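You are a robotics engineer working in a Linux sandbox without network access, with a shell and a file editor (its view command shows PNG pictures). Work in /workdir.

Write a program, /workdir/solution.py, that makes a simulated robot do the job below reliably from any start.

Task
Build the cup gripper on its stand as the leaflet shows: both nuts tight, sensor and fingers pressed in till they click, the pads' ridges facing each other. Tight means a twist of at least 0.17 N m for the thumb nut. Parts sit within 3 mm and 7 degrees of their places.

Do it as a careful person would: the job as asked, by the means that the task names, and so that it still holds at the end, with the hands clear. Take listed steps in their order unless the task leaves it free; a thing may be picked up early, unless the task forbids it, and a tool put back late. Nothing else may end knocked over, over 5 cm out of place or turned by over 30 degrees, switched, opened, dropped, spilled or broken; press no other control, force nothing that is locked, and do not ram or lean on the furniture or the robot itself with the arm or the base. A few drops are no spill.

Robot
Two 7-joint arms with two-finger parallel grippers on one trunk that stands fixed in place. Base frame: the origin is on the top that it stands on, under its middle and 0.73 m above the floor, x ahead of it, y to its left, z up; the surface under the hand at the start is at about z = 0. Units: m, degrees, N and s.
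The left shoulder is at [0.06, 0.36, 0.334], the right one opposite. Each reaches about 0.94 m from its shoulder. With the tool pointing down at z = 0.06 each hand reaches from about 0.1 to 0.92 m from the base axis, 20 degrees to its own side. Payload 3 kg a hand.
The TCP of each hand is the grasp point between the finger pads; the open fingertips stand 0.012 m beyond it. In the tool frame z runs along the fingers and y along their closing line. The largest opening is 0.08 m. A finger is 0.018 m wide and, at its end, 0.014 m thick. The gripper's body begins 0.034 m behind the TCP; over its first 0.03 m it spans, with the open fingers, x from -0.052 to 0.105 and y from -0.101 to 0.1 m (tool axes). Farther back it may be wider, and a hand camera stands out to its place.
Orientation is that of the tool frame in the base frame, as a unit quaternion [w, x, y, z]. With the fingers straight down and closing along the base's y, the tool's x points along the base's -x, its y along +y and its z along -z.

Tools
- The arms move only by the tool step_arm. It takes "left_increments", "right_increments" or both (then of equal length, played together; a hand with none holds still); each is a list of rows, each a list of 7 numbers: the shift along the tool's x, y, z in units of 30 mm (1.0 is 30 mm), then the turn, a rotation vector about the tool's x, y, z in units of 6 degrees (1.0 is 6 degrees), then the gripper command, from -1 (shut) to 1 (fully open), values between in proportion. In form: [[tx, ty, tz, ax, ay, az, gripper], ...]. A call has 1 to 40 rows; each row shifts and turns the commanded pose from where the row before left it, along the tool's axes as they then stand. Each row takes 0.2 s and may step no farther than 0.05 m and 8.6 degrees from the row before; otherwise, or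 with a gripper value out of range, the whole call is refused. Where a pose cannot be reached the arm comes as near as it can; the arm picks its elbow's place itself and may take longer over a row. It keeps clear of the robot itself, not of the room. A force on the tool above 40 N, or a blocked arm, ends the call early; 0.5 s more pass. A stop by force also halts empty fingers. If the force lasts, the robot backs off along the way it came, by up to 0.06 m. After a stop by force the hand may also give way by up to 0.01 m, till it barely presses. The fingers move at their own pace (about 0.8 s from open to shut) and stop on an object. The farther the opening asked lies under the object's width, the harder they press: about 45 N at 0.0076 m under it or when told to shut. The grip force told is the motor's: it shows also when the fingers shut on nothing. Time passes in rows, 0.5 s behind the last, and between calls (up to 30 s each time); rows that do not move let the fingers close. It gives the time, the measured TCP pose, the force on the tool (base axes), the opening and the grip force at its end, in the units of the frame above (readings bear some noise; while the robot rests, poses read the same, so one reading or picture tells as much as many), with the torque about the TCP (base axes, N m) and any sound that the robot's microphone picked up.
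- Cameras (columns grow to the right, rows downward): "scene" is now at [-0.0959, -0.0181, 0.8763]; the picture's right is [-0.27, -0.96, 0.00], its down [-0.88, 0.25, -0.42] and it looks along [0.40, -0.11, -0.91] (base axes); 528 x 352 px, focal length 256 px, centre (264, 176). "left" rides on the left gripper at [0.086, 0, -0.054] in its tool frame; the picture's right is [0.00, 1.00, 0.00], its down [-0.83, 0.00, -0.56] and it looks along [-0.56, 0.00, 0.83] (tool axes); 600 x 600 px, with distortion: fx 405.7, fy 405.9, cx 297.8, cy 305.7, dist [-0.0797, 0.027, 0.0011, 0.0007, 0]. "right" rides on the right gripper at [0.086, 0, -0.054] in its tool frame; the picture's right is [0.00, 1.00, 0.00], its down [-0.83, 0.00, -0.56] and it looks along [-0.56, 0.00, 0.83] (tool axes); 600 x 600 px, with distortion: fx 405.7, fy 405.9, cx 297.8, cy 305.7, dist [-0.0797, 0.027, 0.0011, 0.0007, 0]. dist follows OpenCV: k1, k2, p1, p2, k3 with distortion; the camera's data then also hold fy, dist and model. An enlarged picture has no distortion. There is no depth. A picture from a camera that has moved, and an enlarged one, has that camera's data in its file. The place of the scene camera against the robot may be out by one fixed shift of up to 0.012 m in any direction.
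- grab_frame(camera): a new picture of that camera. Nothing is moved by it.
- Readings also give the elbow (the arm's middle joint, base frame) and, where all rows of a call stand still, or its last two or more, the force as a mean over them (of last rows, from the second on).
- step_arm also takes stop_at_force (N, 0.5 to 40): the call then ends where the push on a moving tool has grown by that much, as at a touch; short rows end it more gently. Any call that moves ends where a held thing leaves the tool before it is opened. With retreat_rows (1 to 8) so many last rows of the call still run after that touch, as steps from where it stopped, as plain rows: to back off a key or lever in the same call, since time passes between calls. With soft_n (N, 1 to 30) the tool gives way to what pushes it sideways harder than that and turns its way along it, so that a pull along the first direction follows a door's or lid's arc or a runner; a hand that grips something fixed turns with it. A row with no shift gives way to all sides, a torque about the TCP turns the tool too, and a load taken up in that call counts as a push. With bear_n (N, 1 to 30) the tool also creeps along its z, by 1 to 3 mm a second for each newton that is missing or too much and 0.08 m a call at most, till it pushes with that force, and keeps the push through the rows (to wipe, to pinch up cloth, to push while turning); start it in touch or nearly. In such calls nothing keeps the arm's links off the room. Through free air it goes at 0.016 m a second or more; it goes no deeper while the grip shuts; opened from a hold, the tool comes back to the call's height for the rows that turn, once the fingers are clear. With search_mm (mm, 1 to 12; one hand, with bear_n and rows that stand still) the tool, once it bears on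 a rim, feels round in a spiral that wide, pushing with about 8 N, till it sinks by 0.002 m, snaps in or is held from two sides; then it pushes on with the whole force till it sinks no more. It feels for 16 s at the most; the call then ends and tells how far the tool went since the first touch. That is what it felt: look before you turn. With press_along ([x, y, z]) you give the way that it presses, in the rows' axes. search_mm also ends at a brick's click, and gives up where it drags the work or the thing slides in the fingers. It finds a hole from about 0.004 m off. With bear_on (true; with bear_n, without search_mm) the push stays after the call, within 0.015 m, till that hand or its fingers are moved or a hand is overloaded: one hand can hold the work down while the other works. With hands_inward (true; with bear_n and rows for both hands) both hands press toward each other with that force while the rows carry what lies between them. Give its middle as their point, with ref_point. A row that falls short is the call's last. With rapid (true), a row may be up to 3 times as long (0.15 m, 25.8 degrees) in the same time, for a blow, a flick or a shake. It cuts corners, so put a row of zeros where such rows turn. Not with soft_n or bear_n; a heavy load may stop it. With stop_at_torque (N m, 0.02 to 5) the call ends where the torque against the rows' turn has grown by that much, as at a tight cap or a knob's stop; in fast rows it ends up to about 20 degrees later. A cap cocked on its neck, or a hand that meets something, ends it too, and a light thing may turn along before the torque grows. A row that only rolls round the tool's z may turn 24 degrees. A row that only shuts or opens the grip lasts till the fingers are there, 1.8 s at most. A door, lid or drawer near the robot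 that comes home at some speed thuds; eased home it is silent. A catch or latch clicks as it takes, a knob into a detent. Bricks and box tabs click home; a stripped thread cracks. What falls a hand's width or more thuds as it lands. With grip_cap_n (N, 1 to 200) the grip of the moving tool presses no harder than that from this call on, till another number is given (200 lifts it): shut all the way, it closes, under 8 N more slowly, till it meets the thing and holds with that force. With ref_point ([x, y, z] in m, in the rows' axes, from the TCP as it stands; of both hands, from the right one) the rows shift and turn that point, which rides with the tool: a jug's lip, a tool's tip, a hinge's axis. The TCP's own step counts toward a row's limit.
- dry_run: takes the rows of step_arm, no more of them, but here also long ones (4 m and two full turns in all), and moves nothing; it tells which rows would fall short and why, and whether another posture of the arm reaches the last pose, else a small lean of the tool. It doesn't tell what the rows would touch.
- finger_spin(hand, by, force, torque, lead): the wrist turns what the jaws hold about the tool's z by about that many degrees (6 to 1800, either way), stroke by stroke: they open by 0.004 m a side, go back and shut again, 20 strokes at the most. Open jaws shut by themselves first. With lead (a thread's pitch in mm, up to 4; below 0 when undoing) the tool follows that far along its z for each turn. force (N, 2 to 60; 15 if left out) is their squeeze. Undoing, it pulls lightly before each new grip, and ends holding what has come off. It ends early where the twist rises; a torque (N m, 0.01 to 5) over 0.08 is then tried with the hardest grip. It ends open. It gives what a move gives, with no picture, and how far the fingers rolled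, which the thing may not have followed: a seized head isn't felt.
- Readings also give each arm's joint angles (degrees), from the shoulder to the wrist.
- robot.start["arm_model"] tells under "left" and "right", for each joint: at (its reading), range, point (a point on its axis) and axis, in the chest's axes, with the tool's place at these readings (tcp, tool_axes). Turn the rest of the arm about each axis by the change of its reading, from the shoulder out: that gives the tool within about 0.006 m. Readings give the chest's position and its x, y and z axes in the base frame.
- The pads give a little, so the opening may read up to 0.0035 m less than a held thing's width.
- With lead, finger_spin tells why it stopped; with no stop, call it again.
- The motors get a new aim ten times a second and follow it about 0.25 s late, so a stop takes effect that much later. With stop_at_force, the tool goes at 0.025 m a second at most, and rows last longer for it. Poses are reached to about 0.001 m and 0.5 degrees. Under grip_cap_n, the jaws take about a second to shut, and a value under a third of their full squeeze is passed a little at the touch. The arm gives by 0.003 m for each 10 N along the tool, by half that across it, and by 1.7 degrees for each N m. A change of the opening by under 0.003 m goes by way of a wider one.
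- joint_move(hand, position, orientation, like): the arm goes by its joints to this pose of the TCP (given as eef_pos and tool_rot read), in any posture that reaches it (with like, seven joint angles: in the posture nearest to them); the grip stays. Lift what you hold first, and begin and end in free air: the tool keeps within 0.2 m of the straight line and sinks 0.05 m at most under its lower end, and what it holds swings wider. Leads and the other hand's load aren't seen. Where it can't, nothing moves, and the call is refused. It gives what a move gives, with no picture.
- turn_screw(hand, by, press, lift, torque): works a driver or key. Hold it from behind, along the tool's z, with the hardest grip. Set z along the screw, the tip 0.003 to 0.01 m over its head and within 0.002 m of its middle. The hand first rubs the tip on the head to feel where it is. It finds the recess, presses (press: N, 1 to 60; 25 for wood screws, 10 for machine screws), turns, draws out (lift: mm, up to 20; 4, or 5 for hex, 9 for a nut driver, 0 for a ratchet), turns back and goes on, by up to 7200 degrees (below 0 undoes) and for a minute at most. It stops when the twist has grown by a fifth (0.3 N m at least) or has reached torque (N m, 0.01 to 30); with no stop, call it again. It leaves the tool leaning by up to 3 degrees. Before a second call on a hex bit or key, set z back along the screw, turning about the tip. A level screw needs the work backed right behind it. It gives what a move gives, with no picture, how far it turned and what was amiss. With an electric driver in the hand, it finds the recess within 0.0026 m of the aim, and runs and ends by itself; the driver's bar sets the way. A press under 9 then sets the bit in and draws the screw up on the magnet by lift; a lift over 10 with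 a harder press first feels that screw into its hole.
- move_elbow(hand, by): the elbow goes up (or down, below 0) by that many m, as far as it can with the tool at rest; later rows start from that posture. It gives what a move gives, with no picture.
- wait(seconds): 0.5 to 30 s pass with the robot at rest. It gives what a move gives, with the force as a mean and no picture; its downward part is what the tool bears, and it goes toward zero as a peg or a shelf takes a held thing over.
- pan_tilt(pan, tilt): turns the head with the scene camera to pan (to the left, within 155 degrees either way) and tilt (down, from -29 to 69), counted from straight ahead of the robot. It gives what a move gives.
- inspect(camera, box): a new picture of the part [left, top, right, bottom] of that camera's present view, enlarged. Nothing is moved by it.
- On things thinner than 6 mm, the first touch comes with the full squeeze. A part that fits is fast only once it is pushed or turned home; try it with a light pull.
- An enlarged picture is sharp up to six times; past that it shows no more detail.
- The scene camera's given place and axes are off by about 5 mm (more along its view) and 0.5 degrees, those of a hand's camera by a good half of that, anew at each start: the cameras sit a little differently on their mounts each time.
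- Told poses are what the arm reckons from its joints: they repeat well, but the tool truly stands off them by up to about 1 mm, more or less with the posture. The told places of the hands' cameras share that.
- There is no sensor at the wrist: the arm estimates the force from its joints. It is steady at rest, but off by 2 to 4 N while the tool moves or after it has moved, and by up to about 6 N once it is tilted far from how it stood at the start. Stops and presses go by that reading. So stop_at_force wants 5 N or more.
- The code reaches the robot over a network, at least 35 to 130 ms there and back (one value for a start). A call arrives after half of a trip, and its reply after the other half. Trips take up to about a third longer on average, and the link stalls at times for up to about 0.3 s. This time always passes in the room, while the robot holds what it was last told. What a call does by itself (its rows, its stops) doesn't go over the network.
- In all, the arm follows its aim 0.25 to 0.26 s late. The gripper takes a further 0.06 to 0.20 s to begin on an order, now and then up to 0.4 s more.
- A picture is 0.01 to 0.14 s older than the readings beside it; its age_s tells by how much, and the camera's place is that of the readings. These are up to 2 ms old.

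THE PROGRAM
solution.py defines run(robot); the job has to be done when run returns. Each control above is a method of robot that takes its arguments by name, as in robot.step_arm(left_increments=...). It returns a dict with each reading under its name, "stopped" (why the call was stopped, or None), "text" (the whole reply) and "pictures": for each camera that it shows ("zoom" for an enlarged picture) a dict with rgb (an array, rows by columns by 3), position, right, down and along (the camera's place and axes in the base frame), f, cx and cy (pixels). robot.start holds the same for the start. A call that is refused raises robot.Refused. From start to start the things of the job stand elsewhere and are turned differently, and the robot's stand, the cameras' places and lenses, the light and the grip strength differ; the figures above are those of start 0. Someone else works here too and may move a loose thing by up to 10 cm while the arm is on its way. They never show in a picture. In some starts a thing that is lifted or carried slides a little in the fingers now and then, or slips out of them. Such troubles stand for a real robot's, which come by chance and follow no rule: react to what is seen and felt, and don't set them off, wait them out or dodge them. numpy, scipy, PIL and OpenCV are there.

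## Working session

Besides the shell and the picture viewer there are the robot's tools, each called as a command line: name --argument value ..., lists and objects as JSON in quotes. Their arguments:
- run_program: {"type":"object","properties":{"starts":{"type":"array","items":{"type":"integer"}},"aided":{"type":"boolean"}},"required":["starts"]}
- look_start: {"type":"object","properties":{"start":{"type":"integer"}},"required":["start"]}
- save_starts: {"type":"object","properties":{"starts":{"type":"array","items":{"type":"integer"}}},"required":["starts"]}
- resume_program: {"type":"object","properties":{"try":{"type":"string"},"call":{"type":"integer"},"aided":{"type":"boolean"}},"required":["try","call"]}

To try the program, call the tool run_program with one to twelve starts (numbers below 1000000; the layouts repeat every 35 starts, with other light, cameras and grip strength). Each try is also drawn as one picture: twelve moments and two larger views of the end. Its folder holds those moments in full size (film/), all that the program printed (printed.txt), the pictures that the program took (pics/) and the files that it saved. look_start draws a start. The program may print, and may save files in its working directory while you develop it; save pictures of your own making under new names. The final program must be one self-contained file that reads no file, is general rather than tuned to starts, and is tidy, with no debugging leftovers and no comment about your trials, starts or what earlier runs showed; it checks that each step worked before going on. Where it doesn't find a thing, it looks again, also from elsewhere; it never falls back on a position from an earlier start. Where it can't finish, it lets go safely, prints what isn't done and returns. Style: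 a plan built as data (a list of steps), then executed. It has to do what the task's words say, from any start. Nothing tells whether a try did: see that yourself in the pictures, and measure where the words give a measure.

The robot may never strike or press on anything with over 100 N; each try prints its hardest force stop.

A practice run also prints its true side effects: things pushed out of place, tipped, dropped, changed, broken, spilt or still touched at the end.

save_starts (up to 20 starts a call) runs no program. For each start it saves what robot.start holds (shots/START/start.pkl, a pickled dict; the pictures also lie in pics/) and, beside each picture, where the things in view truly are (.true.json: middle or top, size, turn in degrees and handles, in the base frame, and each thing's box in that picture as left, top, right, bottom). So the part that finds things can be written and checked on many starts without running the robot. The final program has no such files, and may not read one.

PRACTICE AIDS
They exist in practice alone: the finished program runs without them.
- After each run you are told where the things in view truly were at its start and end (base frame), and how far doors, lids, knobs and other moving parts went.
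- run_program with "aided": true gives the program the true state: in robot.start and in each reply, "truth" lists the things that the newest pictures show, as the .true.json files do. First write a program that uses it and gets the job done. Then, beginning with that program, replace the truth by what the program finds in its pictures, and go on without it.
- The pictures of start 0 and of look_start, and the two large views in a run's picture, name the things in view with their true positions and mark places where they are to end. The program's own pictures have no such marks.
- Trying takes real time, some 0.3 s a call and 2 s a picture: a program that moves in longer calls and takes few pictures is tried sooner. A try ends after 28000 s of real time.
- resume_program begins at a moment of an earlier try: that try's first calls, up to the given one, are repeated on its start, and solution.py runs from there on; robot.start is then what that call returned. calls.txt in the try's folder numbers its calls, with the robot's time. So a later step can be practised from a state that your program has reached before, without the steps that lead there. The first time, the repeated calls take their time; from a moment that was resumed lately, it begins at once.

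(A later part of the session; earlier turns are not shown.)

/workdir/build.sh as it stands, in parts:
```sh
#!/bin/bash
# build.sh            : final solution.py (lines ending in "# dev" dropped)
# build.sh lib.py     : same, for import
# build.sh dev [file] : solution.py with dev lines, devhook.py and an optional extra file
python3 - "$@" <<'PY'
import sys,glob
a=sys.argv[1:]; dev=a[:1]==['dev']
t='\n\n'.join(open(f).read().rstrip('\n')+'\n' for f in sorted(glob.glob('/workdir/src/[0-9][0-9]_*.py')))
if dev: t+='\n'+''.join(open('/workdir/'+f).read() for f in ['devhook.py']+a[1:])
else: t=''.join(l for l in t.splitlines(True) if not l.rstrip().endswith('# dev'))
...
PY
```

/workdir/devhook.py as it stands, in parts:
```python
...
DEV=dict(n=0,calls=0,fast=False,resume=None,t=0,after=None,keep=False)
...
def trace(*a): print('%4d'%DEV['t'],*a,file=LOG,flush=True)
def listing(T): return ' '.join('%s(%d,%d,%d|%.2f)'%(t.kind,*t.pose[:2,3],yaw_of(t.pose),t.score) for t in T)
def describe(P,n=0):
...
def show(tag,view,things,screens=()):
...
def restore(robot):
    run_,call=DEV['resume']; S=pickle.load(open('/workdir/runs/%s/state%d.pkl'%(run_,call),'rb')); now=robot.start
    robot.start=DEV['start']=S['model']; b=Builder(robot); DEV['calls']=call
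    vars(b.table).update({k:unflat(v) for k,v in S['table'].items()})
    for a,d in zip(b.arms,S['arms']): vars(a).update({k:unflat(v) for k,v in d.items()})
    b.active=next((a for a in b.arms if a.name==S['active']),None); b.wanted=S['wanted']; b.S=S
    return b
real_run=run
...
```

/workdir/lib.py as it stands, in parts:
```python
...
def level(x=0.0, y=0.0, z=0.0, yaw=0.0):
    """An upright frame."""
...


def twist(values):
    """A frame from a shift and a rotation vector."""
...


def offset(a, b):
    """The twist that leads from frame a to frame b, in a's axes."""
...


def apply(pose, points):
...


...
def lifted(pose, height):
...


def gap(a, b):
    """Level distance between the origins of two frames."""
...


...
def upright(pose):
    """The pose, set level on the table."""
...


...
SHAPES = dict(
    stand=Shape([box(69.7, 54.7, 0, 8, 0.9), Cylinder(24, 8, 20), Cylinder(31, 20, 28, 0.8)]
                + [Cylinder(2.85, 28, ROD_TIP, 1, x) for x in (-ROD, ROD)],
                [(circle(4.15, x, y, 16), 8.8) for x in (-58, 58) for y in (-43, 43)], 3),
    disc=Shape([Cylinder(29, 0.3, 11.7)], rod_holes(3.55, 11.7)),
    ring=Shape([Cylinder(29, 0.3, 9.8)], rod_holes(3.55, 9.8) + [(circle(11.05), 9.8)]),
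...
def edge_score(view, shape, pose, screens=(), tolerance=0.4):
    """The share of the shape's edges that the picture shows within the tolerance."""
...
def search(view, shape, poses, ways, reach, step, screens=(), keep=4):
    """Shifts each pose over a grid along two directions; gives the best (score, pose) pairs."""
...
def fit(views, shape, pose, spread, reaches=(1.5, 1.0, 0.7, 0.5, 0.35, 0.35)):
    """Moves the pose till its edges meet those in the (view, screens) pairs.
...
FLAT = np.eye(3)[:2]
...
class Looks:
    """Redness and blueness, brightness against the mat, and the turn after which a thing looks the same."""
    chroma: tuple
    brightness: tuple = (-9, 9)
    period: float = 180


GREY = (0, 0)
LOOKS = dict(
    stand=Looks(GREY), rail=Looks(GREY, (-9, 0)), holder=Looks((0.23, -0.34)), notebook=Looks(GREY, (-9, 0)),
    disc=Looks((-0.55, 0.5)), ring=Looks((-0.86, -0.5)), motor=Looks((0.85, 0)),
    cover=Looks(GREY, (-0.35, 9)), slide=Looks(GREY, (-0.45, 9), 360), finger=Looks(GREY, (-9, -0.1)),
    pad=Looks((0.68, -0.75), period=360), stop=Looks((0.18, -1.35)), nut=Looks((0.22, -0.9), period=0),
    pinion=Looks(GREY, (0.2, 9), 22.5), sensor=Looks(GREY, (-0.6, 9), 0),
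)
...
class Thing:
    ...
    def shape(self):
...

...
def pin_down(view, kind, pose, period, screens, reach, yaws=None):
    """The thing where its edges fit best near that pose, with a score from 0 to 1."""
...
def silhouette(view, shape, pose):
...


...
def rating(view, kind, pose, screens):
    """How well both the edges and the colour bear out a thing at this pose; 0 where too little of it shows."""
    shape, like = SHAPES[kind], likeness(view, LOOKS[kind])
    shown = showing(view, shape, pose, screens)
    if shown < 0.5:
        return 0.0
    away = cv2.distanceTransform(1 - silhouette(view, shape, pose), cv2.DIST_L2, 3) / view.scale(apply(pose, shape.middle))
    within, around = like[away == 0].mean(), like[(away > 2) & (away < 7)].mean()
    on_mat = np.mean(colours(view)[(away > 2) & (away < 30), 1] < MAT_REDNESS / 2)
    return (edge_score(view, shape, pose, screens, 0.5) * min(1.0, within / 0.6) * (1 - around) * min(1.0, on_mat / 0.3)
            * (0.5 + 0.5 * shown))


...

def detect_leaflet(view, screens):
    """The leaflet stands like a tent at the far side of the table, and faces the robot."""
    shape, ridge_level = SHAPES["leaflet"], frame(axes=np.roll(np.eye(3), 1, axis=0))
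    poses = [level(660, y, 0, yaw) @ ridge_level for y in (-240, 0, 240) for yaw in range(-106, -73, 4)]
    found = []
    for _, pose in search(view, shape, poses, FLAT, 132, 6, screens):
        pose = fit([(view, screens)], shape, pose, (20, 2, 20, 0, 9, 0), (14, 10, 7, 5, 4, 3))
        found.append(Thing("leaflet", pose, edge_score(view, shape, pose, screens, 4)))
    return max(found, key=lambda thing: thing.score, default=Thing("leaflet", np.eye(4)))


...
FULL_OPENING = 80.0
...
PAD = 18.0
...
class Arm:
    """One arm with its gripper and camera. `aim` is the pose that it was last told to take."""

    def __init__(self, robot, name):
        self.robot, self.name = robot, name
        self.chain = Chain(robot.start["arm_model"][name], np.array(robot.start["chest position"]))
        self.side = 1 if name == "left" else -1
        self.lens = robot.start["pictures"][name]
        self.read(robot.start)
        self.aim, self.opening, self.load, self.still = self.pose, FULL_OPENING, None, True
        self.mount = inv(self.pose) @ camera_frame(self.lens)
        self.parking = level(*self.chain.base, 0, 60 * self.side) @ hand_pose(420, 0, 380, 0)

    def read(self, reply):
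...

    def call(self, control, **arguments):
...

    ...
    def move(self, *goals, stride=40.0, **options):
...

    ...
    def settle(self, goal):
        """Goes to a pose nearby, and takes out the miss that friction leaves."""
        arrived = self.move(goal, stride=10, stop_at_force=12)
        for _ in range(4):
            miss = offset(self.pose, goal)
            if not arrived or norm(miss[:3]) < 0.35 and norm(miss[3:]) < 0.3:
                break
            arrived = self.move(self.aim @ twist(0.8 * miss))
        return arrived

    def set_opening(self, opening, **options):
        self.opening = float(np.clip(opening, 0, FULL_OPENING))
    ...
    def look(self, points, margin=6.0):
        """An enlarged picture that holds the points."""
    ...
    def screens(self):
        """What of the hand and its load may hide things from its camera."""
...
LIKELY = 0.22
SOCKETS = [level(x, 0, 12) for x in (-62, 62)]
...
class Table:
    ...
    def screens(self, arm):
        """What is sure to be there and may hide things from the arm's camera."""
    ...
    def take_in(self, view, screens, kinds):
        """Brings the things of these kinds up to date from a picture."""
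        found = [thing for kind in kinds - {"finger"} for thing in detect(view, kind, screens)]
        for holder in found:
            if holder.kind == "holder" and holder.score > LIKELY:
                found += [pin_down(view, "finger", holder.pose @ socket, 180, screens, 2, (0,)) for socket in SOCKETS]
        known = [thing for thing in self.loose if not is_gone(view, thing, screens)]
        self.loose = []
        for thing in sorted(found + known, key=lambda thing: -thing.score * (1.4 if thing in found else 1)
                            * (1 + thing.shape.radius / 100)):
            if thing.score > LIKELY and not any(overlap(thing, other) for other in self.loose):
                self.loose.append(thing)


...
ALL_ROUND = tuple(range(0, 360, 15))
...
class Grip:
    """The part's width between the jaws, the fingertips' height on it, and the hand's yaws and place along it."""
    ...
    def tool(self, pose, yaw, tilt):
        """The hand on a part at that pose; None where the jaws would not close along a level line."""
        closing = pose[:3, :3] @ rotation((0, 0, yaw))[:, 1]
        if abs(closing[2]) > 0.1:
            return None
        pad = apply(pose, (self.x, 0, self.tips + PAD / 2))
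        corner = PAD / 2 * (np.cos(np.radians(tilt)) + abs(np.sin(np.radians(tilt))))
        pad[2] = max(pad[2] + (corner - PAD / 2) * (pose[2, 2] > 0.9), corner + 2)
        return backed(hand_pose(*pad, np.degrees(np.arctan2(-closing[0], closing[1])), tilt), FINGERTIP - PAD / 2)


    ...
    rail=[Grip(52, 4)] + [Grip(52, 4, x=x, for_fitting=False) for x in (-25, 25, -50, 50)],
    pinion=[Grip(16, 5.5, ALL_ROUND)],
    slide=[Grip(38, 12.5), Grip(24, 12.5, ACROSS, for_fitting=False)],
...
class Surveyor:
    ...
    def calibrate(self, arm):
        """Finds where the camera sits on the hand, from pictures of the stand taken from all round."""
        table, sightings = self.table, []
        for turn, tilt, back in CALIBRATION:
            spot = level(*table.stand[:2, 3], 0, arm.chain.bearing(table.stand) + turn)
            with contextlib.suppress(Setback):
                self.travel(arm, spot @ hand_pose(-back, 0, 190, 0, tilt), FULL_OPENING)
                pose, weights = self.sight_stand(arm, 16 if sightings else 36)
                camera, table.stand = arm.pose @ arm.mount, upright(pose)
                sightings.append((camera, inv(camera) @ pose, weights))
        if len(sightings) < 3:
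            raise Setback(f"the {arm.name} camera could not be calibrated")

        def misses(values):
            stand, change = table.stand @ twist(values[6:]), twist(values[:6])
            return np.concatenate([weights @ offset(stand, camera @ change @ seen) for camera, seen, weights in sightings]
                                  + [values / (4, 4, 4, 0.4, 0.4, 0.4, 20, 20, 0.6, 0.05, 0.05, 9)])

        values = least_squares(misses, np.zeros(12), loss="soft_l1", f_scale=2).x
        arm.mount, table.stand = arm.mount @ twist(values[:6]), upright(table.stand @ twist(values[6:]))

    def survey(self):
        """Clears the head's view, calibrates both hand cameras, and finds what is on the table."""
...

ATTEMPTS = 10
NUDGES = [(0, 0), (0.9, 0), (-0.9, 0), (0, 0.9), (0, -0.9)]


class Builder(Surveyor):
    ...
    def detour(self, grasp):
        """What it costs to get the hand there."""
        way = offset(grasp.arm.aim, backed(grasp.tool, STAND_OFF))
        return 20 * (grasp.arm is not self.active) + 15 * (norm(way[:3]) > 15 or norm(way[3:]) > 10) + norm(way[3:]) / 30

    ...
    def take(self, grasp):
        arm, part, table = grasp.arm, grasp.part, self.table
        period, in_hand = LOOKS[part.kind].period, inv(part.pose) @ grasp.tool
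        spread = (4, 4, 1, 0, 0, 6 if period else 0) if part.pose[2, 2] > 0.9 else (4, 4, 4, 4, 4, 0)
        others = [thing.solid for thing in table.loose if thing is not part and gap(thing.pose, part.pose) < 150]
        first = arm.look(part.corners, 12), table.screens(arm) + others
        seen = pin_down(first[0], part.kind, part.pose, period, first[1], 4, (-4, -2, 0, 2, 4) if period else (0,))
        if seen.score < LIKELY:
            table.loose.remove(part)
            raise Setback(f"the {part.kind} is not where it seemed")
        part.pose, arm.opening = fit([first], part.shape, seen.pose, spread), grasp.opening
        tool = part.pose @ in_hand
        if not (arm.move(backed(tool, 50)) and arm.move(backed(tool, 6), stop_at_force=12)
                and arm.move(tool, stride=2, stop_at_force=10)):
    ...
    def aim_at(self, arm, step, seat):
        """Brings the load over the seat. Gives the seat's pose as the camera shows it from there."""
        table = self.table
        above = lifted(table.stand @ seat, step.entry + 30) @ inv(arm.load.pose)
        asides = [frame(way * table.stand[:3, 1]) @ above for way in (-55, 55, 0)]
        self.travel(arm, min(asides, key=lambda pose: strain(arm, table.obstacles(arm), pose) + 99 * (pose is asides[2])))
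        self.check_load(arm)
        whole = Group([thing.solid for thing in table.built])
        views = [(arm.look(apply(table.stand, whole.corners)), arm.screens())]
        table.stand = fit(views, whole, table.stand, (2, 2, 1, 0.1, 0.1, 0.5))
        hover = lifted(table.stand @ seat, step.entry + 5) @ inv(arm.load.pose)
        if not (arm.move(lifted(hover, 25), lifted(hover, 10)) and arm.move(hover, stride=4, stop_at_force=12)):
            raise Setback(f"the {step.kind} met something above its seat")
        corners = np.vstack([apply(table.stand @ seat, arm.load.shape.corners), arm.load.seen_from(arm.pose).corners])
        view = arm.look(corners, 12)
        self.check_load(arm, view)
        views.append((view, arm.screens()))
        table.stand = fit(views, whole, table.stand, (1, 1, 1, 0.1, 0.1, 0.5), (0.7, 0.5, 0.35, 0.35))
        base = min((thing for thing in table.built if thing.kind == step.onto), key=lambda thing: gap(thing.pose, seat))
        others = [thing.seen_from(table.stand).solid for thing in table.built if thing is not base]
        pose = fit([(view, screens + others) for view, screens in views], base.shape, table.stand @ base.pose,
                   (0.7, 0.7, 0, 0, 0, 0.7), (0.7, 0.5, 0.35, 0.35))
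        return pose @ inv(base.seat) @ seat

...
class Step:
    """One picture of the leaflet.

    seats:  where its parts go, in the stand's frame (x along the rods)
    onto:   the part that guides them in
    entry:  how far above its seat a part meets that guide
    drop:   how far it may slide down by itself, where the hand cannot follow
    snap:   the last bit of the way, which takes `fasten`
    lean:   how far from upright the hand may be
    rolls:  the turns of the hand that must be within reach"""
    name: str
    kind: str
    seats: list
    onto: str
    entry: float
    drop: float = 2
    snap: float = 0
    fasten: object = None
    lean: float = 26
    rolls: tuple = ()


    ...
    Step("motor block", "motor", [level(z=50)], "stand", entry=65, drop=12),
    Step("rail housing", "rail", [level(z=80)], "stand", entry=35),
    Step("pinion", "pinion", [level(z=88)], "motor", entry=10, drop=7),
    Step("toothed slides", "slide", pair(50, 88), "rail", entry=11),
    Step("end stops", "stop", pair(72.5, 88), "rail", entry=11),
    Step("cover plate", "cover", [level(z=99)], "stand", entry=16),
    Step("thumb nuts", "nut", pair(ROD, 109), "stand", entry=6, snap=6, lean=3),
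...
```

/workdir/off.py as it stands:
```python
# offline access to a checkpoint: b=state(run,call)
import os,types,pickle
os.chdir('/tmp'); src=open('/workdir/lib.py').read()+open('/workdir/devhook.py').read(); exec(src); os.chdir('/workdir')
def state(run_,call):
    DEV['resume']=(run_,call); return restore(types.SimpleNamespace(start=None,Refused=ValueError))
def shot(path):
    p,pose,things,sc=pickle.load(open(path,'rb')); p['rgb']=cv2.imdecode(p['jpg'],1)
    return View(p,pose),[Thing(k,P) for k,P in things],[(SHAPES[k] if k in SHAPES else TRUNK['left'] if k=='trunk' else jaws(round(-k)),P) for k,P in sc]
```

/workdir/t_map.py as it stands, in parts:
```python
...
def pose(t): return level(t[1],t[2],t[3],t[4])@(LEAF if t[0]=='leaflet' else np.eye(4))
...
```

View /workdir/v/b.png

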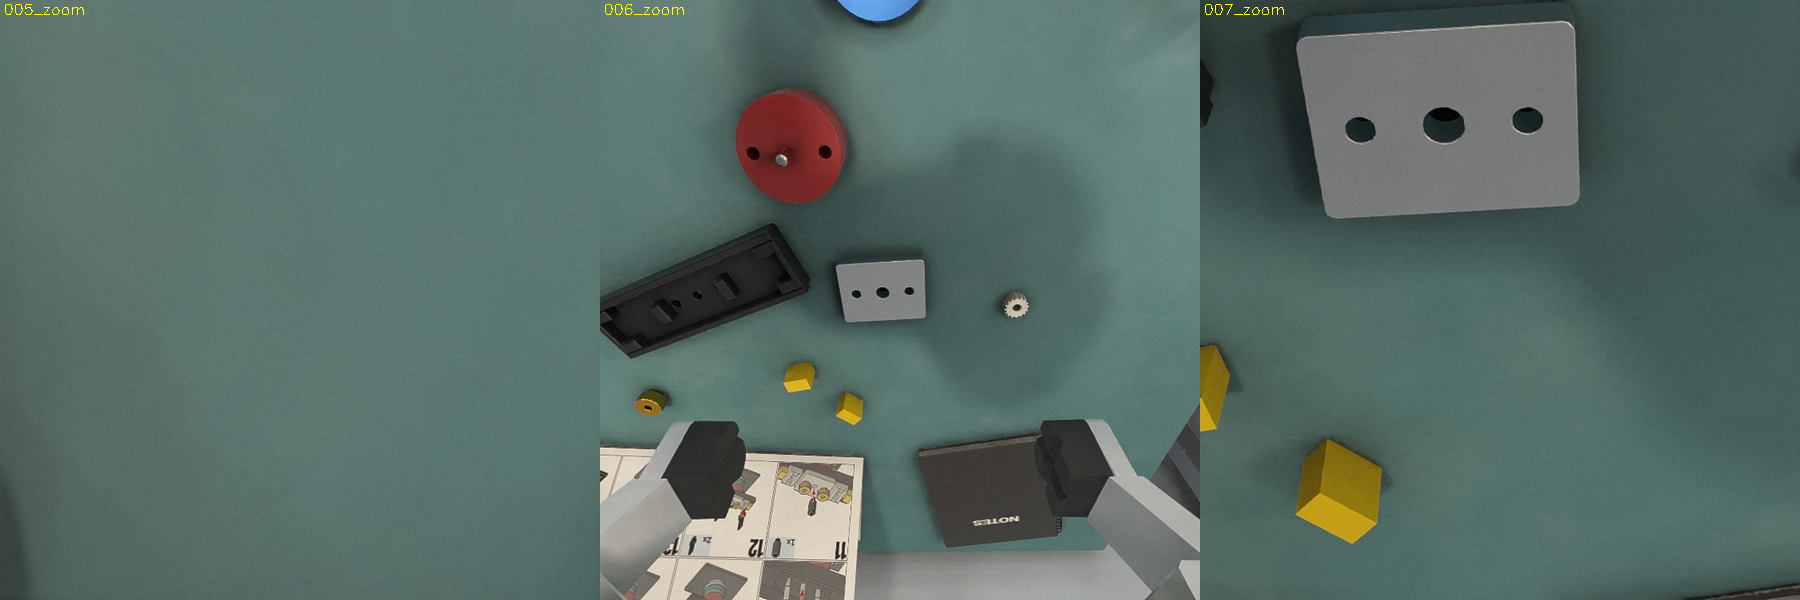

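View /workdir/v/a.png

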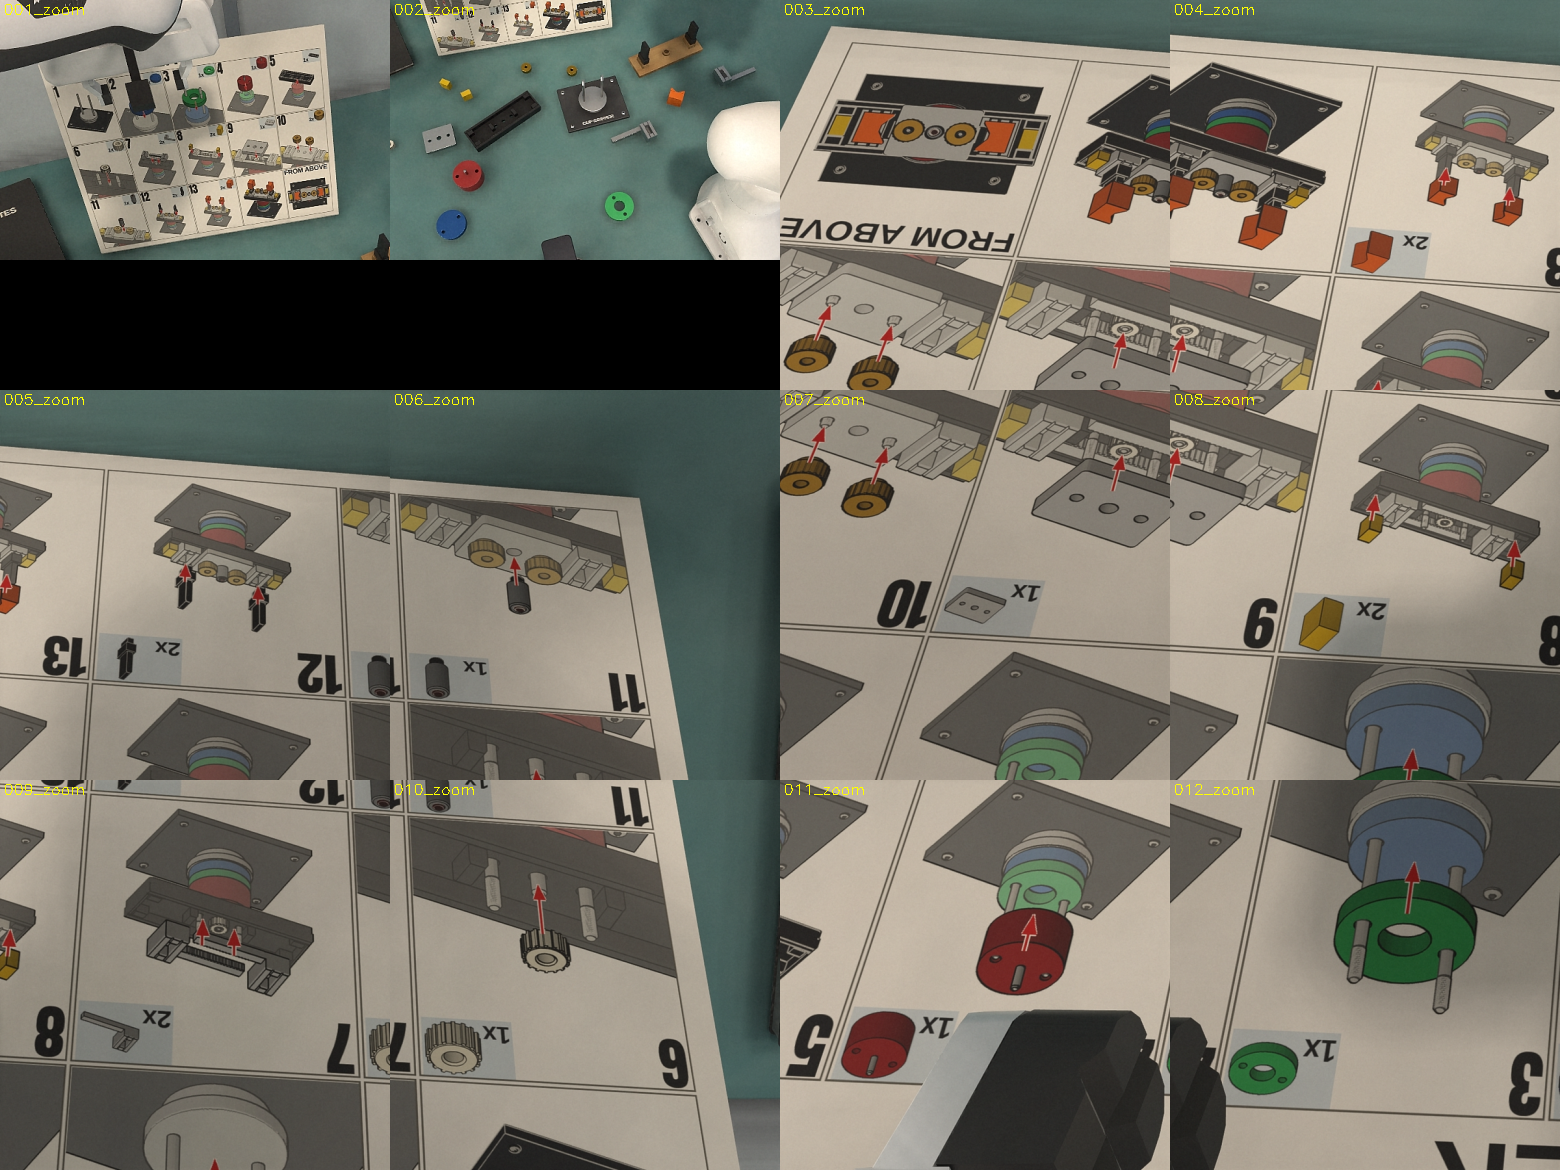

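```bash
cd /workdir && python3 - <<'E'
import re
def sub(f,a,b,n=1):
    t=open(f).read(); assert a in t,(f,a); open(f,'w').write(t.replace(a,b) if n==0 else t.replace(a,b,n))
open('ed.py','w').write('''def sub(f,a,b,n=1):
    import glob
    f=glob.glob('/workdir/src/'+f+'*')[0] if f[:2].isdigit() else f
    t=open(f).read(); assert a in t,(f,a); open(f,'w').write(t.replace(a,b) if n==0 else t.replace(a,b,n))
''')
from ed import sub
sub('35','''    """Redness and blueness, brightness against the mat, and the turn after which a thing looks the same."""
    chroma: tuple
    brightness: tuple = (-9, 9)
    period: float = 180
''','''    """Redness and blueness, brightness against the mat, and the turn after which a thing looks the same.

    `gain` makes up for edges that are too fine to show well."""
    chroma: tuple
    brightness: tuple = (-9, 9)
    period: float = 180
    gain: float = 1.0
''')
sub('35','pinion=Looks(GREY, (0.2, 9), 22.5)','pinion=Looks(GREY, (0.2, 9), 22.5, 1.5)')
sub('35','''            * (0.5 + 0.5 * shown))''','''            * (0.5 + 0.5 * shown) * LOOKS[kind].gain)''')
sub('35','''def detect_leaflet(''','''def weight(thing):
    """A large thing is less likely to be seen by chance than a small one with the same score."""
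    return thing.score * (1 + thing.shape.radius / 100)


def without_rivals(view, things):
    """Of things of one colour that claim the same pixels, only the best."""
    kept = {}
    for thing in sorted(things, key=weight, reverse=True):
        mask = silhouette(view, *thing.solid)
        if not any(np.sum(mask & taken) > 0.35 * min(mask.sum(), taken.sum()) for other, taken in kept.items()
                   if norm(np.subtract(LOOKS[other.kind].chroma, LOOKS[thing.kind].chroma)) < 0.5):
            kept[thing] = mask
    return list(kept)


def detect_leaflet(''')
sub('55','''        for holder in found:
            if holder.kind == "holder" and holder.score > LIKELY:
                found += [pin_down(view, "finger", holder.pose @ socket, 180, screens, 2, (0,)) for socket in SOCKETS]
''','''        found = without_rivals(view, [thing for thing in found if thing.score > LIKELY])
        found += [pin_down(view, "finger", holder.pose @ socket, 180, screens, 2, (0,))
                  for holder in found if holder.kind == "holder" for socket in SOCKETS]
''')
sub('55','''key=lambda thing: -thing.score * (1.4 if thing in found else 1)
                            * (1 + thing.shape.radius / 100)):''','''key=lambda thing: weight(thing) * (1.4 if thing in found else 1), reverse=True):''')
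sub('60','''        pad = apply(pose, (self.x, 0, self.tips + PAD / 2))
        corner = PAD / 2 * (np.cos(np.radians(tilt)) + abs(np.sin(np.radians(tilt))))
        pad[2] = max(pad[2] + (corner - PAD / 2) * (pose[2, 2] > 0.9), corner + 2)
''','''        cos, sin = np.cos(np.radians(tilt)), abs(np.sin(np.radians(tilt)))
        pad = apply(pose, (self.x, 0, self.tips + PAD / 2 / cos))
        pad[2] = max(pad[2], PAD / 2 * (cos + sin) + 2)
''')
sub('60','pinion=[Grip(16, 5.5, ALL_ROUND)],','pinion=[Grip(16, 5, ALL_ROUND)],')
sub('40','''        """Goes to a pose nearby, and takes out the miss that friction leaves."""
        arrived = self.move(goal, stride=10, stop_at_force=12)
        for _ in range(4):
            miss = offset(self.pose, goal)
            trace("   miss", miss)  # dev
            if not arrived or norm(miss[:3]) < 0.35 and norm(miss[3:]) < 0.3:
                break
            arrived = self.move(self.aim @ twist(0.8 * miss))
        return arrived
''','''        """Goes to a pose nearby, and takes out some of the miss if friction leaves a large one."""
        if not self.move(goal, stride=10, stop_at_force=12):
            return False
        miss = offset(self.pose, goal)
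        trace("   miss", miss)  # dev
        return norm(miss[:2]) < 0.7 or self.move(self.aim @ twist(0.5 * miss))
''')
sub('40','''        self.aim, self.opening, self.load, self.still = self.pose, FULL_OPENING, None, True
''','''        self.aim, self.opening, self.load, self.still = self.pose, FULL_OPENING, None, True
        self.stand = None
''')
sub('40','''`aim` is the pose that it was last told to take."""''','''`aim` is the pose that it was last told to take.

    Each arm is a little off in its own way, so each keeps the pose at which it has found the `stand`."""''')
sub('70','''upright(table.stand @ twist(values[6:]))
''','''upright(table.stand @ twist(values[6:]))
        arm.stand = table.stand
''')
sub('75','15 * (norm(way[:3]) > 15','50 * (norm(way[:3]) > 15')
sub('75','''if thing is not part and gap(thing.pose, part.pose) < 150]''','''
                  if thing is not part and thing.score > 0.35 and gap(thing.pose, part.pose) < 150]''')
sub('75','for thing in table.loose \n','for thing in table.loose\n')
sub('75','for way in (-55, 55, 0)]','for way in (-step.aside, step.aside, 0)]')
sub('75','table.stand = fit(views, whole, table.stand, (2, 2, 1, 0.1, 0.1, 0.5))','table.stand = fit(views, whole, arm.stand, STAND_DOUBT)')
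sub('75','table.stand = fit(views, whole, table.stand, (1, 1, 1, 0.1, 0.1, 0.5), (0.7, 0.5, 0.35, 0.35))','table.stand = fit(views, whole, arm.stand, STAND_DOUBT)')
sub('75','ATTEMPTS = 10\n','ATTEMPTS = 10\nSTAND_DOUBT = (0.6, 0.6, 0.25, 0.08, 0.08, 0.2)\n')
sub('80','''    rolls:  the turns''','''    aside:  how far to the side the part is held to look past it
    rolls:  the turns''')
sub('80','''    rolls: tuple = ()''','''    aside: float = 55
    rolls: tuple = ()''')
sub('80','"stand", entry=35)','"stand", entry=35, aside=85)')
sub('80','entry=10, drop=7)','entry=10, drop=8, lean=14)')
sub('80','"stand", entry=16)','"stand", entry=16, aside=75)')
sub('devhook.py',"b.wanted=S['wanted']; b.S=S","b.wanted=S['wanted']; b.S=S\n    for a in b.arms: a.stand=a.stand if a.stand is not None else level(359.8,-149.4,0,90)")
E
cat > x.py <<'E'
def after(b):
    b.table.loose=[t for t in b.table.loose if t.pose[1,3]<520]
DEV.update(fast=True,keep=True,until=('lowered','nut'),resume=('016_start0',258),after=after)
E
./build.sh lib.py && ./build.sh dev x.py && python3 -c "
from off import *
b=state('016_start0',258); print(listing(b.table.loose)); b=state('015_start0',103); print(b.table.stand)"
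```

```text
cover(368,192,-86|0.62) stop(454,116,11|0.72) slide(259,-245,97|0.74) slide(343,-452,-81|0.73) pad(70,-477,-19|0.78) pad(315,-327,-31|0.77) holder(438,-351,99|0.50) notebook(658,321,102|0.40) sensor(239,-468,0|0.75) stop(498,157,-38|0.71) nut(488,-28,0|0.68) finger(427,-289,101|0.53) finger(448,-412,99|0.48) nut(452,-127,0|0.58) slide(559,589,35|0.33) pinion(384,297,15|0.32) slide(324,-93,-90|0.23) sensor(666,605,0|0.30) stop(468,-13,138|0.25)
[[   0.     -1.      0.    360.34]
 [   1.      0.      0.   -149.37]
 [   0.      0.      1.      0.  ]
 [   0.      0.      0.      1.  ]]
```

```bash
cd /workdir && cat > x.py <<'E'
def after(b):
    b.table.loose=[t for t in b.table.loose if t.pose[1,3]<520 and t.score>.3]
    for a in b.arms: a.stand=level(360.0,-149.4,0,90)
DEV.update(fast=True,keep=True,until=('lowered','nut'),resume=('016_start0',258),after=after)
E
./build.sh dev x.py
```

```text
(no output)
```

resume_program --try "016_start0" --call 258

```text
start 0: the program ran to its end; ended at 647 s after 256 calls; force stops 0; side effects: grip nut is still touched; picture: runs/017_start0/film.png
truly, at the start (base frame, m): adapter disc middle [0.175, 0.194, 0.006], turned 123.0 degrees; light ring middle [0.119, -0.137, 0.005], turned -163.0 degrees; motor block middle [0.263, 0.143, 0.024], turned -89.0 degrees; rail housing middle [0.371, 0.05, 0.009], turned -68.0 degrees; cover plate middle [0.368, 0.192, 0.005], turned -87.0 degrees; toothed slide middle [0.348, -0.486, 0.011], turned 99.0 degrees; end stop middle [0.454, 0.116, 0.011], turned -168.0 degrees; toothed slide middle [0.254, -0.212, 0.011], turned -82.0 degrees; end stop middle [0.495, 0.157, 0.011], turned -41.0 degrees; cup pad middle [0.317, -0.329, 0.017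], turned 147.0 degrees; thumb nut middle [0.451, -0.126, 0.008], turned 8.0 degrees; gripper finger middle [0.426, -0.29, 0.048], turned -80.0 degrees; thumb nut middle [0.488, -0.027, 0.008], turned -160.0 degrees; gripper finger middle [0.448, -0.412, 0.048], turned -80.0 degrees; leaflet middle [0.662, -0.052, 0.133], turned -95.0 degrees; parts holder middle [0.437, -0.351, 0.012], turned -80.0 degrees
truly, at the end (base frame, m): motor block middle [0.36, -0.15, 0.074], turned 90.0 degrees; rail housing middle [0.36, -0.149, 0.089], turned -89.0 degrees; cover plate middle [0.36, -0.15, 0.104], turned -90.0 degrees; pinion middle [0.36, -0.15, 0.093], turned 166.0 degrees; end stop middle [0.361, -0.222, 0.099], turned -89.0 degrees; toothed slide middle [0.36, -0.165, 0.099], turned -89.0 degrees; cup pad middle [0.317, -0.329, 0.017], turned 147.0 degrees; gripper finger middle [0.426, -0.29, 0.048], turned -80.0 degrees; thumb nut middle [0.36, -0.17, 0.121], turned 140.0 degrees; gripper finger middle [0.448, -0.412, 0.048], turned -80.0 degrees; parts holder middle [0.437, -0.351, 0.012], turned -80.0 degrees; leaflet middle [0.662, -0.052, 0.133], turned -95.0 degrees
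```

```bash
cd /workdir && grep -v '  #' runs/017_start0/log.txt | cut -c1-220; tail -3 runs/017_start0/calls.txt; head -3 runs/017_start0/calls.txt
```

```text
   0 == checkpoint pinion call 258
   0 grasp right pinion(384,297,15|0.32) [384 297 16 yaw 90 tilt 0] 0 30.0 3
 378   took 1.04 12 [ 0.02 -0.15  0.15 -1.58] shut [ 0.97 -0.1  -5.9 ] w 14.6 held [-0.92 -0.24  0.06  0.09 -0.08 -7.26] bias [ 0.06 -0.16  0.08 -0.14  0.04 -0.09] 0.67
 380   fitting [  0.   0.  88. -97.] 7.0 22
 385   load [-0.07  0.03 -0.03 -0.08  0.06  0.1 ] 0.66
 388   load [ 0.01 -0.02  0.01 -0.01 -0.02  0.09] 0.63
 388   aim stand [ 360.29 -149.27    0.04   89.86] base [ 0.08  0.14 -0.  ]
 389    miss [ 0.33 -0.31  0.54  0.16 -0.19 -0.48]
 391   entered [-0.13  0.7  -7.84 -0.24  0.27  0.48] [ 0.2 -0.4  0.4]
 391   lowered [-0.13  0.7  -7.84 -0.24  0.27  0.48] [ 0.2 -0.4  0.4] []
 392 == checkpoint lowered call 285
 397   seat [-0.17  0.17  0.11 -0.01 -0.07  0.  ] 0.53 stand [ 0.24  0.   -0.18  0.02  0.04 -0.11]
 397 == checkpoint slide call 290
 397 grasp right slide(343,-452,-81|0.73) [343 -453 24 yaw 98 tilt -11] 0 52.0 34
 411   took 0.74 12 [ 0.03 -0.04 -0.07 -0.08] shut [ 0.03 -1.55  0.37] w 38.0 held [-0.2  -0.03 -0.9   0.18  0.02  0.57] bias [ 0.14 -0.05 -0.15 -0.1  -0.18  0.06] 0.73
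 413   fitting [ 50.   0.  88. 180.] 0.0 19
 417   load [-0.03  0.02 -0.01  0.04 -0.06  0.03] 0.66
 421   load [-0.01 -0.02 -0.01 -0.03 -0.24  0.02] 0.68
 421   aim stand [ 360.06 -149.09   -0.08   89.91] base [ 0.02 -0.16 -0.19]
 422    miss [ 0.27  0.08  0.23 -0.09  0.1  -0.44]
 423   entered [-1.32  0.43 -5.84  0.01 -0.01  0.45] [-0.2  0.3 -0.3]
 425   lowered [-0.45 -0.18 -0.61  0.09 -0.1   0.44] [-0.2  0.7  0.1] []
 426 == checkpoint lowered call 318
 431   seat [ 0.46  0.26  0.41 -0.1   0.2  -0.57] 0.61 stand [ 0.37 -0.06 -0.19 -0.01  0.02 -0.1 ]
 431 == checkpoint slide call 323
 431 grasp left slide(259,-245,97|0.74) [260 -244 24 yaw 7 tilt 12] 0 38.0 22
 459   took 0.84 12 [ 0.05 -0.03  0.02  0.06] shut [0.12 0.01 0.06] w 23.2 held [-0.24  0.39  0.33  0.03  0.04  0.3 ] bias [-0.02 -0.23 -0.24 -1.15  0.2  -0.07] 0.67
 463   load [-0.05  0.12 -0.03  0.17 -0.54 -0.07] 0.78
 463   put slide(205,-33,98|1.00)
 466   load [-0.08  0.06  0.04  0.13 -0.31 -0.09] 0.68
 471    stop left stopped in row 7 (left hand): the force on the tool changed by as much as was asked; the commanded pose now li [ 0.62  0.29 -1.66  0.07  0.06  0.09]
 475 == checkpoint slide call 354
 475 grasp left slide(205,-33,98|1.00) [205 -33 24 yaw -81 tilt 0] 0 52.0 3
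 488   took 0.69 12 [ 0.03  0.2   0.02 -0.02] shut [ 0.19 -0.24  0.16] w 38.0 held [ 0.27  0.09 -0.44 -0.22  0.26 -0.16] bias [-0.09 -0.03  0.1  -0.12  0.36 -0.04] 0.76
 491   fitting [-50.   0.  88.   0.] 0.0 0
 494   load [ 0.11 -0.02 -0.14 -0.03 -0.33  0.06] 0.78
 498   load [ 0.17 -0.06 -0.11 -0.02 -0.35  0.13] 0.68
 498   aim stand [ 359.61 -149.23   -0.01   90.06] base [ 0.16 -0.06 -0.13]
 499    miss [ 0.01 -0.69 -0.09  0.15 -0.37  0.17]
 500   entered [-0.02  0.56 -5.41 -0.07  0.29 -0.16] [-1.8  1.4  0.7]
 502   lowered [-0.29  0.58 -0.91 -0.15  0.21 -0.16] [-0.9  0.9 -0.7] []
 503 == checkpoint lowered call 382
 507   seat [-0.12 -0.47  0.56 -0.02  0.18  0.15] 0.69 stand [ 0.04  0.33 -0.03  0.08  0.01  0.09]
 507 == checkpoint stop call 387
 507 grasp left stop(454,116,11|0.72) [454 116 24 yaw -168 tilt 0] 0 34.0 3
 521   took 0.83 12 [-0.1  -0.04  0.07 -0.1 ] shut [ 0.34 -0.36 -0.49] w 19.4 held [-0.41 -0.11 -1.1   0.22 -0.14 -0.6 ] bias [-0.28 -0.05  0.15 -0.12  0.13  0.08] 0.79
 524   fitting [-72.   0.  88. 180.] 0.0 0
 529   load [ 0.08 -0.   -0.11  0.05  0.38 -0.03] 0.79
 532   load [ 0.23 -0.04 -0.14  0.08  0.27 -0.04] 0.82
 532   aim stand [ 359.54 -149.31    0.07   90.02] base [-0.04 -0.02 -0.07]
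 533    miss [-0.03 -0.28  0.26  0.1  -0.36 -0.2 ]
 535   entered [-0.23  0.07 -6.56 -0.1   0.36  0.2 ] [-1.6  1.7  2.5]
 536   lowered [-0.17 -0.32 -0.46 -0.1   0.36  0.2 ] [0.3 1.5 2.3] []
 537 == checkpoint lowered call 415
 542   seat [ 0.72 -0.14  0.71 -0.02  0.1   0.48] 0.74 stand [ 0.03  0.08 -0.15  0.01 -0.    0.09]
 542 == checkpoint stop call 420
 542 grasp left stop(495,158,-41|0.86) [495 158 24 yaw -41 tilt 0] 0 34.0 3
 556   took 0.86 12 [-0.11 -0.07 -0.26 -0.02] shut [-0.44  0.56 -0.78] w 19.4 held [-1.39  0.08 -1.65 -0.08  0.21 -0.98] bias [-0.35  0.   -0.11  0.08  0.43  0.06] 0.75
 558   fitting [72.  0. 88. -0.] 0.0 0
 562   load [-0.16  0.02  0.17  0.04 -0.2  -0.03] 0.72
 566   load [-0.32  0.14  0.18 -0.07 -0.12 -0.04] 0.88
 566   aim stand [ 359.91 -149.6     0.1    90.09] base [ 0.05 -0.    0.01]
 567    miss [ 0.25 -0.11  1.05  0.06 -0.39  0.  ]
 568   entered [-0.4   0.09 -7.45 -0.14  0.31 -0.09] [-1.2  1.   1.5]
 570   lowered [ 0.45 -0.48 -0.84 -0.06  0.39 -0.09] [-1.6  0.4  0. ] []
 571 == checkpoint lowered call 448
 575   seat [ 0.52  0.22 -0.39  0.    0.05  0.76] 0.66 stand [-0.22  0.14 -0.03 -0.03  0.02  0.13]
 575 == checkpoint cover call 453
 575 grasp left cover(367,191,-86|0.55) [367 191 14 yaw -86 tilt 0] 0 66.0 14
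 589   took 0.95 12 [-0.07  0.1   0.22  0.02] shut [ 0.07 -0.61  0.03] w 51.6 held [ 0.17 -0.22 -2.34 -0.33 -0.15 -0.2 ] bias [ 0.12 -0.   -0.01  0.01 -0.26  0.03] 0.97
 592   fitting [  0.   0.  99. 180.] 0.0 0
 596   load [-0.07 -0.02  0.06 -0.   -0.05 -0.03] 0.91
 600   load [-0.11  0.05  0.09  0.05 -0.05  0.06] 0.95
 600   aim stand [ 359.58 -149.47   -0.04   90.12] base [-0.25  0.07 -0.01]
 601    miss [ 0.59  0.01  0.94 -0.22 -0.24  0.15]
 602   entered [ -0.45  -0.14 -11.24   0.22   0.24  -0.15] [-1.1  0.3  0.9]
 604   lowered [-0.19  0.4  -1.53  0.22  0.24 -0.15] [ 0.   1.6 -1.1] []
 605 == checkpoint lowered call 481
 610   seat [ 0.09  0.21  0.32 -0.01 -0.15 -0.09] 0.9 stand [ 0.06  0.07 -0.26  0.06 -0.03  0.25]
 610 == checkpoint nut call 486
 610 grasp left nut(488,-28,0|0.68) [488 -28 16 yaw -30 tilt 0] 0 36.0 3
 632   took 0.83 12 [0.07 0.12 0.12 0.  ] shut [-0.22 -0.14 -0.  ] w 21.8 held [ 0.12 -0.44 -1.74 -0.36 -0.02  0.13] bias [-0.05  0.13  0.32 -0.17 -0.37 -0.  ] 0.79
 635   fitting [ -20.    0.  109. -150.] 0.0 0
 639   load [ 0.42  0.06 -0.34 -0.04 -0.87 -0.  ] 0.91
 642   load [ 0.23 -0.05 -0.18  0.   -0.13 -0.  ] 0.93
 642   aim stand [ 359.72 -149.25   -0.07   90.17] base [ 0.07  0.1  -0.04]
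 643    miss [ 0.59  0.16  1.58  0.04 -0.1   0.51]
 645   entered [ 0.06  0.06 -4.36 -0.04  0.26 -0.51] [-1.2  3.6  6.6]
 646   lowered [ 0.06  0.06 -4.36 -0.04  0.1  -0.51] [-1.3  4.5  8.5] []
 647 == checkpoint lowered call 514
 647 end 514
512 645.4 s step_arm
513 646.1 s step_arm
514 647.2 s wait
1 0.8 s step_arm
2 1.5 s step_arm
3 5.0 s joint_move
```

View /workdir/runs/017_start0/film.png

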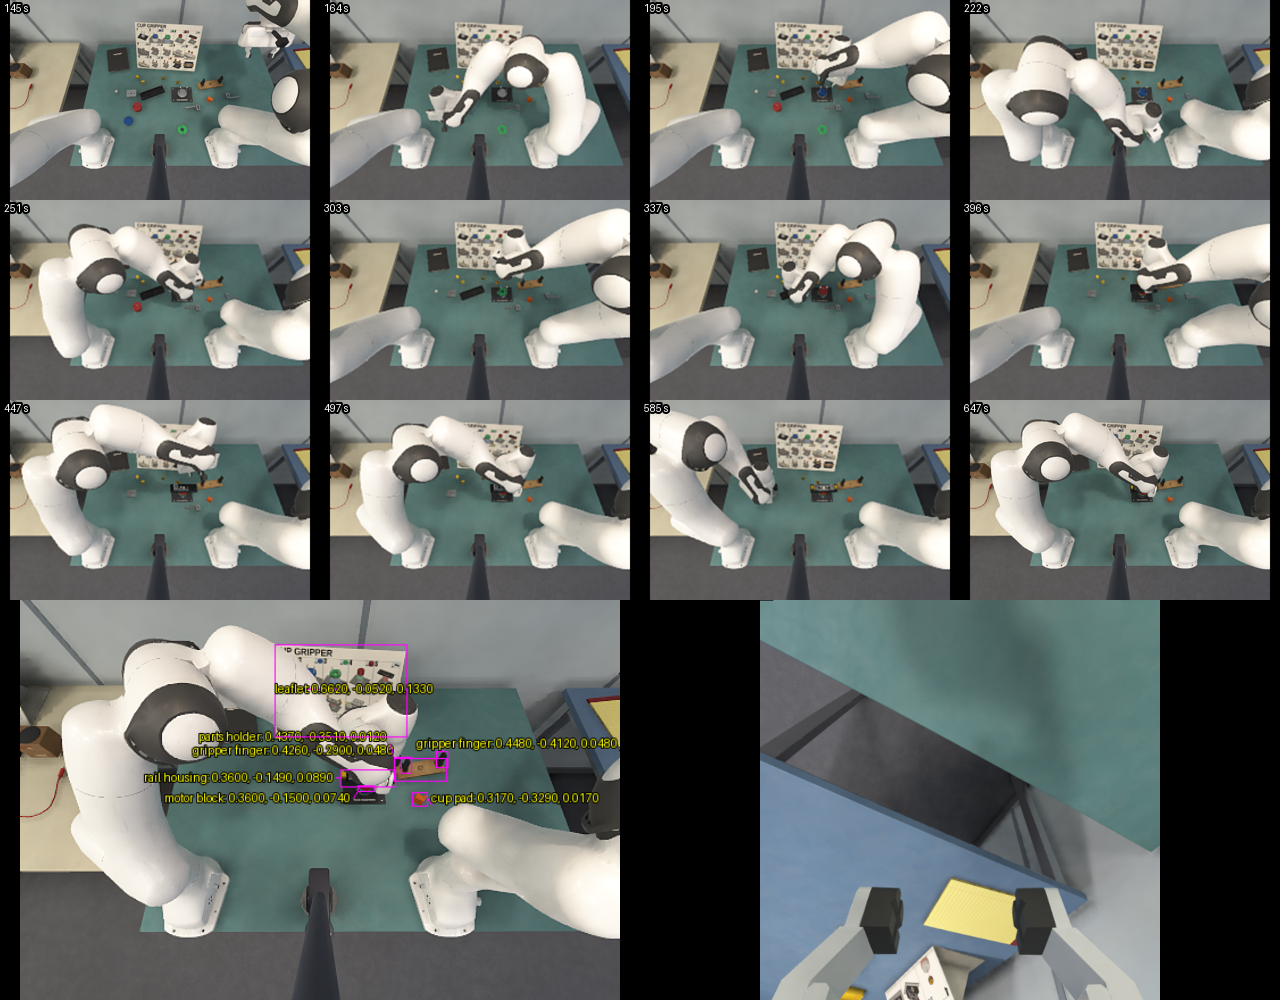

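```bash
cd /workdir
cat > x.py <<'E'
def after(b):
    arm=b.active; seat=b.S['seat']
    def rep(tag):
        trace(tag,describe(arm.pose),'z %.1f'%arm.pose[2,3],'j7',arm.joints[6],'w',arm.width,arm.force,arm.reply[arm.name+'_ft_torque'],arm.reply['stopped'])
    arm.call('wait',seconds=.5); rep('start'); trace(arm.text); trace(list(arm.reply))
    for i in range(8):
        arm.call('finger_spin',hand=arm.name,by=360,force=15,torque=0.3,lead=1.0); rep('spin'); trace(arm.text.split('time:')[0][:600], '|', arm.text[-300:] if i==0 else '')
        arm.aim=arm.pose
        v=arm.look(apply(seat,SHAPES['nut'].corners),12)
        g=search(v,SHAPES['nut'],[lifted(seat,h) for h in np.arange(0,5,.5)],FLAT,0.5,0.5,arm.screens()[:1])
        p=fit([(v,arm.screens()[:1])],SHAPES['nut'],g[0][1],(.3,.3,3,.3,.3,0)); trace('nut',offset(seat,p),edge_score(v,SHAPES['nut'],p,arm.screens()[:1]))
        show('spin',v,[Thing('nut',p)],arm.screens()[:1])
        if 'tight' in arm.text or arm.reply['stopped']: break
    raise SystemExit
DEV.update(fast=True,keep=True,resume=('017_start0',514),after=after)
E
./build.sh dev x.py
```

```text
(no output)
```

resume_program --try "017_start0" --call 514

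```text
start 0: the program ran to its end; ended at 886 s after 25 calls; force stops 0; side effects: none; picture: runs/018_start0/film.png
truly, at the start (base frame, m): adapter disc middle [0.175, 0.194, 0.006], turned 123.0 degrees; light ring middle [0.119, -0.137, 0.005], turned -163.0 degrees; motor block middle [0.263, 0.143, 0.024], turned -89.0 degrees; rail housing middle [0.371, 0.05, 0.009], turned -68.0 degrees; cover plate middle [0.368, 0.192, 0.005], turned -87.0 degrees; toothed slide middle [0.348, -0.486, 0.011], turned 99.0 degrees; end stop middle [0.454, 0.116, 0.011], turned -168.0 degrees; toothed slide middle [0.254, -0.212, 0.011], turned -82.0 degrees; end stop middle [0.495, 0.157, 0.011], turned -41.0 degrees; cup pad middle [0.317, -0.329, 0.017], turned 147.0 degrees; thumb nut middle [0.451, -0.126, 0.008], turned 8.0 degrees; gripper finger middle [0.426, -0.29, 0.048], turned -80.0 degrees; thumb nut middle [0.488, -0.027, 0.008], turned -160.0 degrees; gripper finger middle [0.448, -0.412, 0.048], turned -80.0 degrees; leaflet middle [0.662, -0.052, 0.133], turned -95.0 degrees; parts holder middle [0.437, -0.351, 0.012], turned -80.0 degrees
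truly, at the end (base frame, m): motor block middle [0.36, -0.15, 0.074], turned 90.0 degrees; rail housing middle [0.36, -0.149, 0.089], turned -89.0 degrees; cover plate middle [0.36, -0.15, 0.103], turned -90.0 degrees; toothed slide middle [0.36, -0.135, 0.099], turned 91.0 degrees; toothed slide middle [0.361, -0.165, 0.099], turned -89.0 degrees; cup pad middle [0.317, -0.329, 0.017], turned 147.0 degrees; gripper finger middle [0.426, -0.29, 0.048], turned -80.0 degrees; thumb nut middle [0.36, -0.17, 0.116], turned -57.0 degrees; gripper finger middle [0.448, -0.412, 0.048], turned -80.0 degrees; parts holder middle [0.437, -0.351, 0.012], turned -80.0 degrees; leaflet middle [0.662, -0.052, 0.133], turned -95.0 degrees
```

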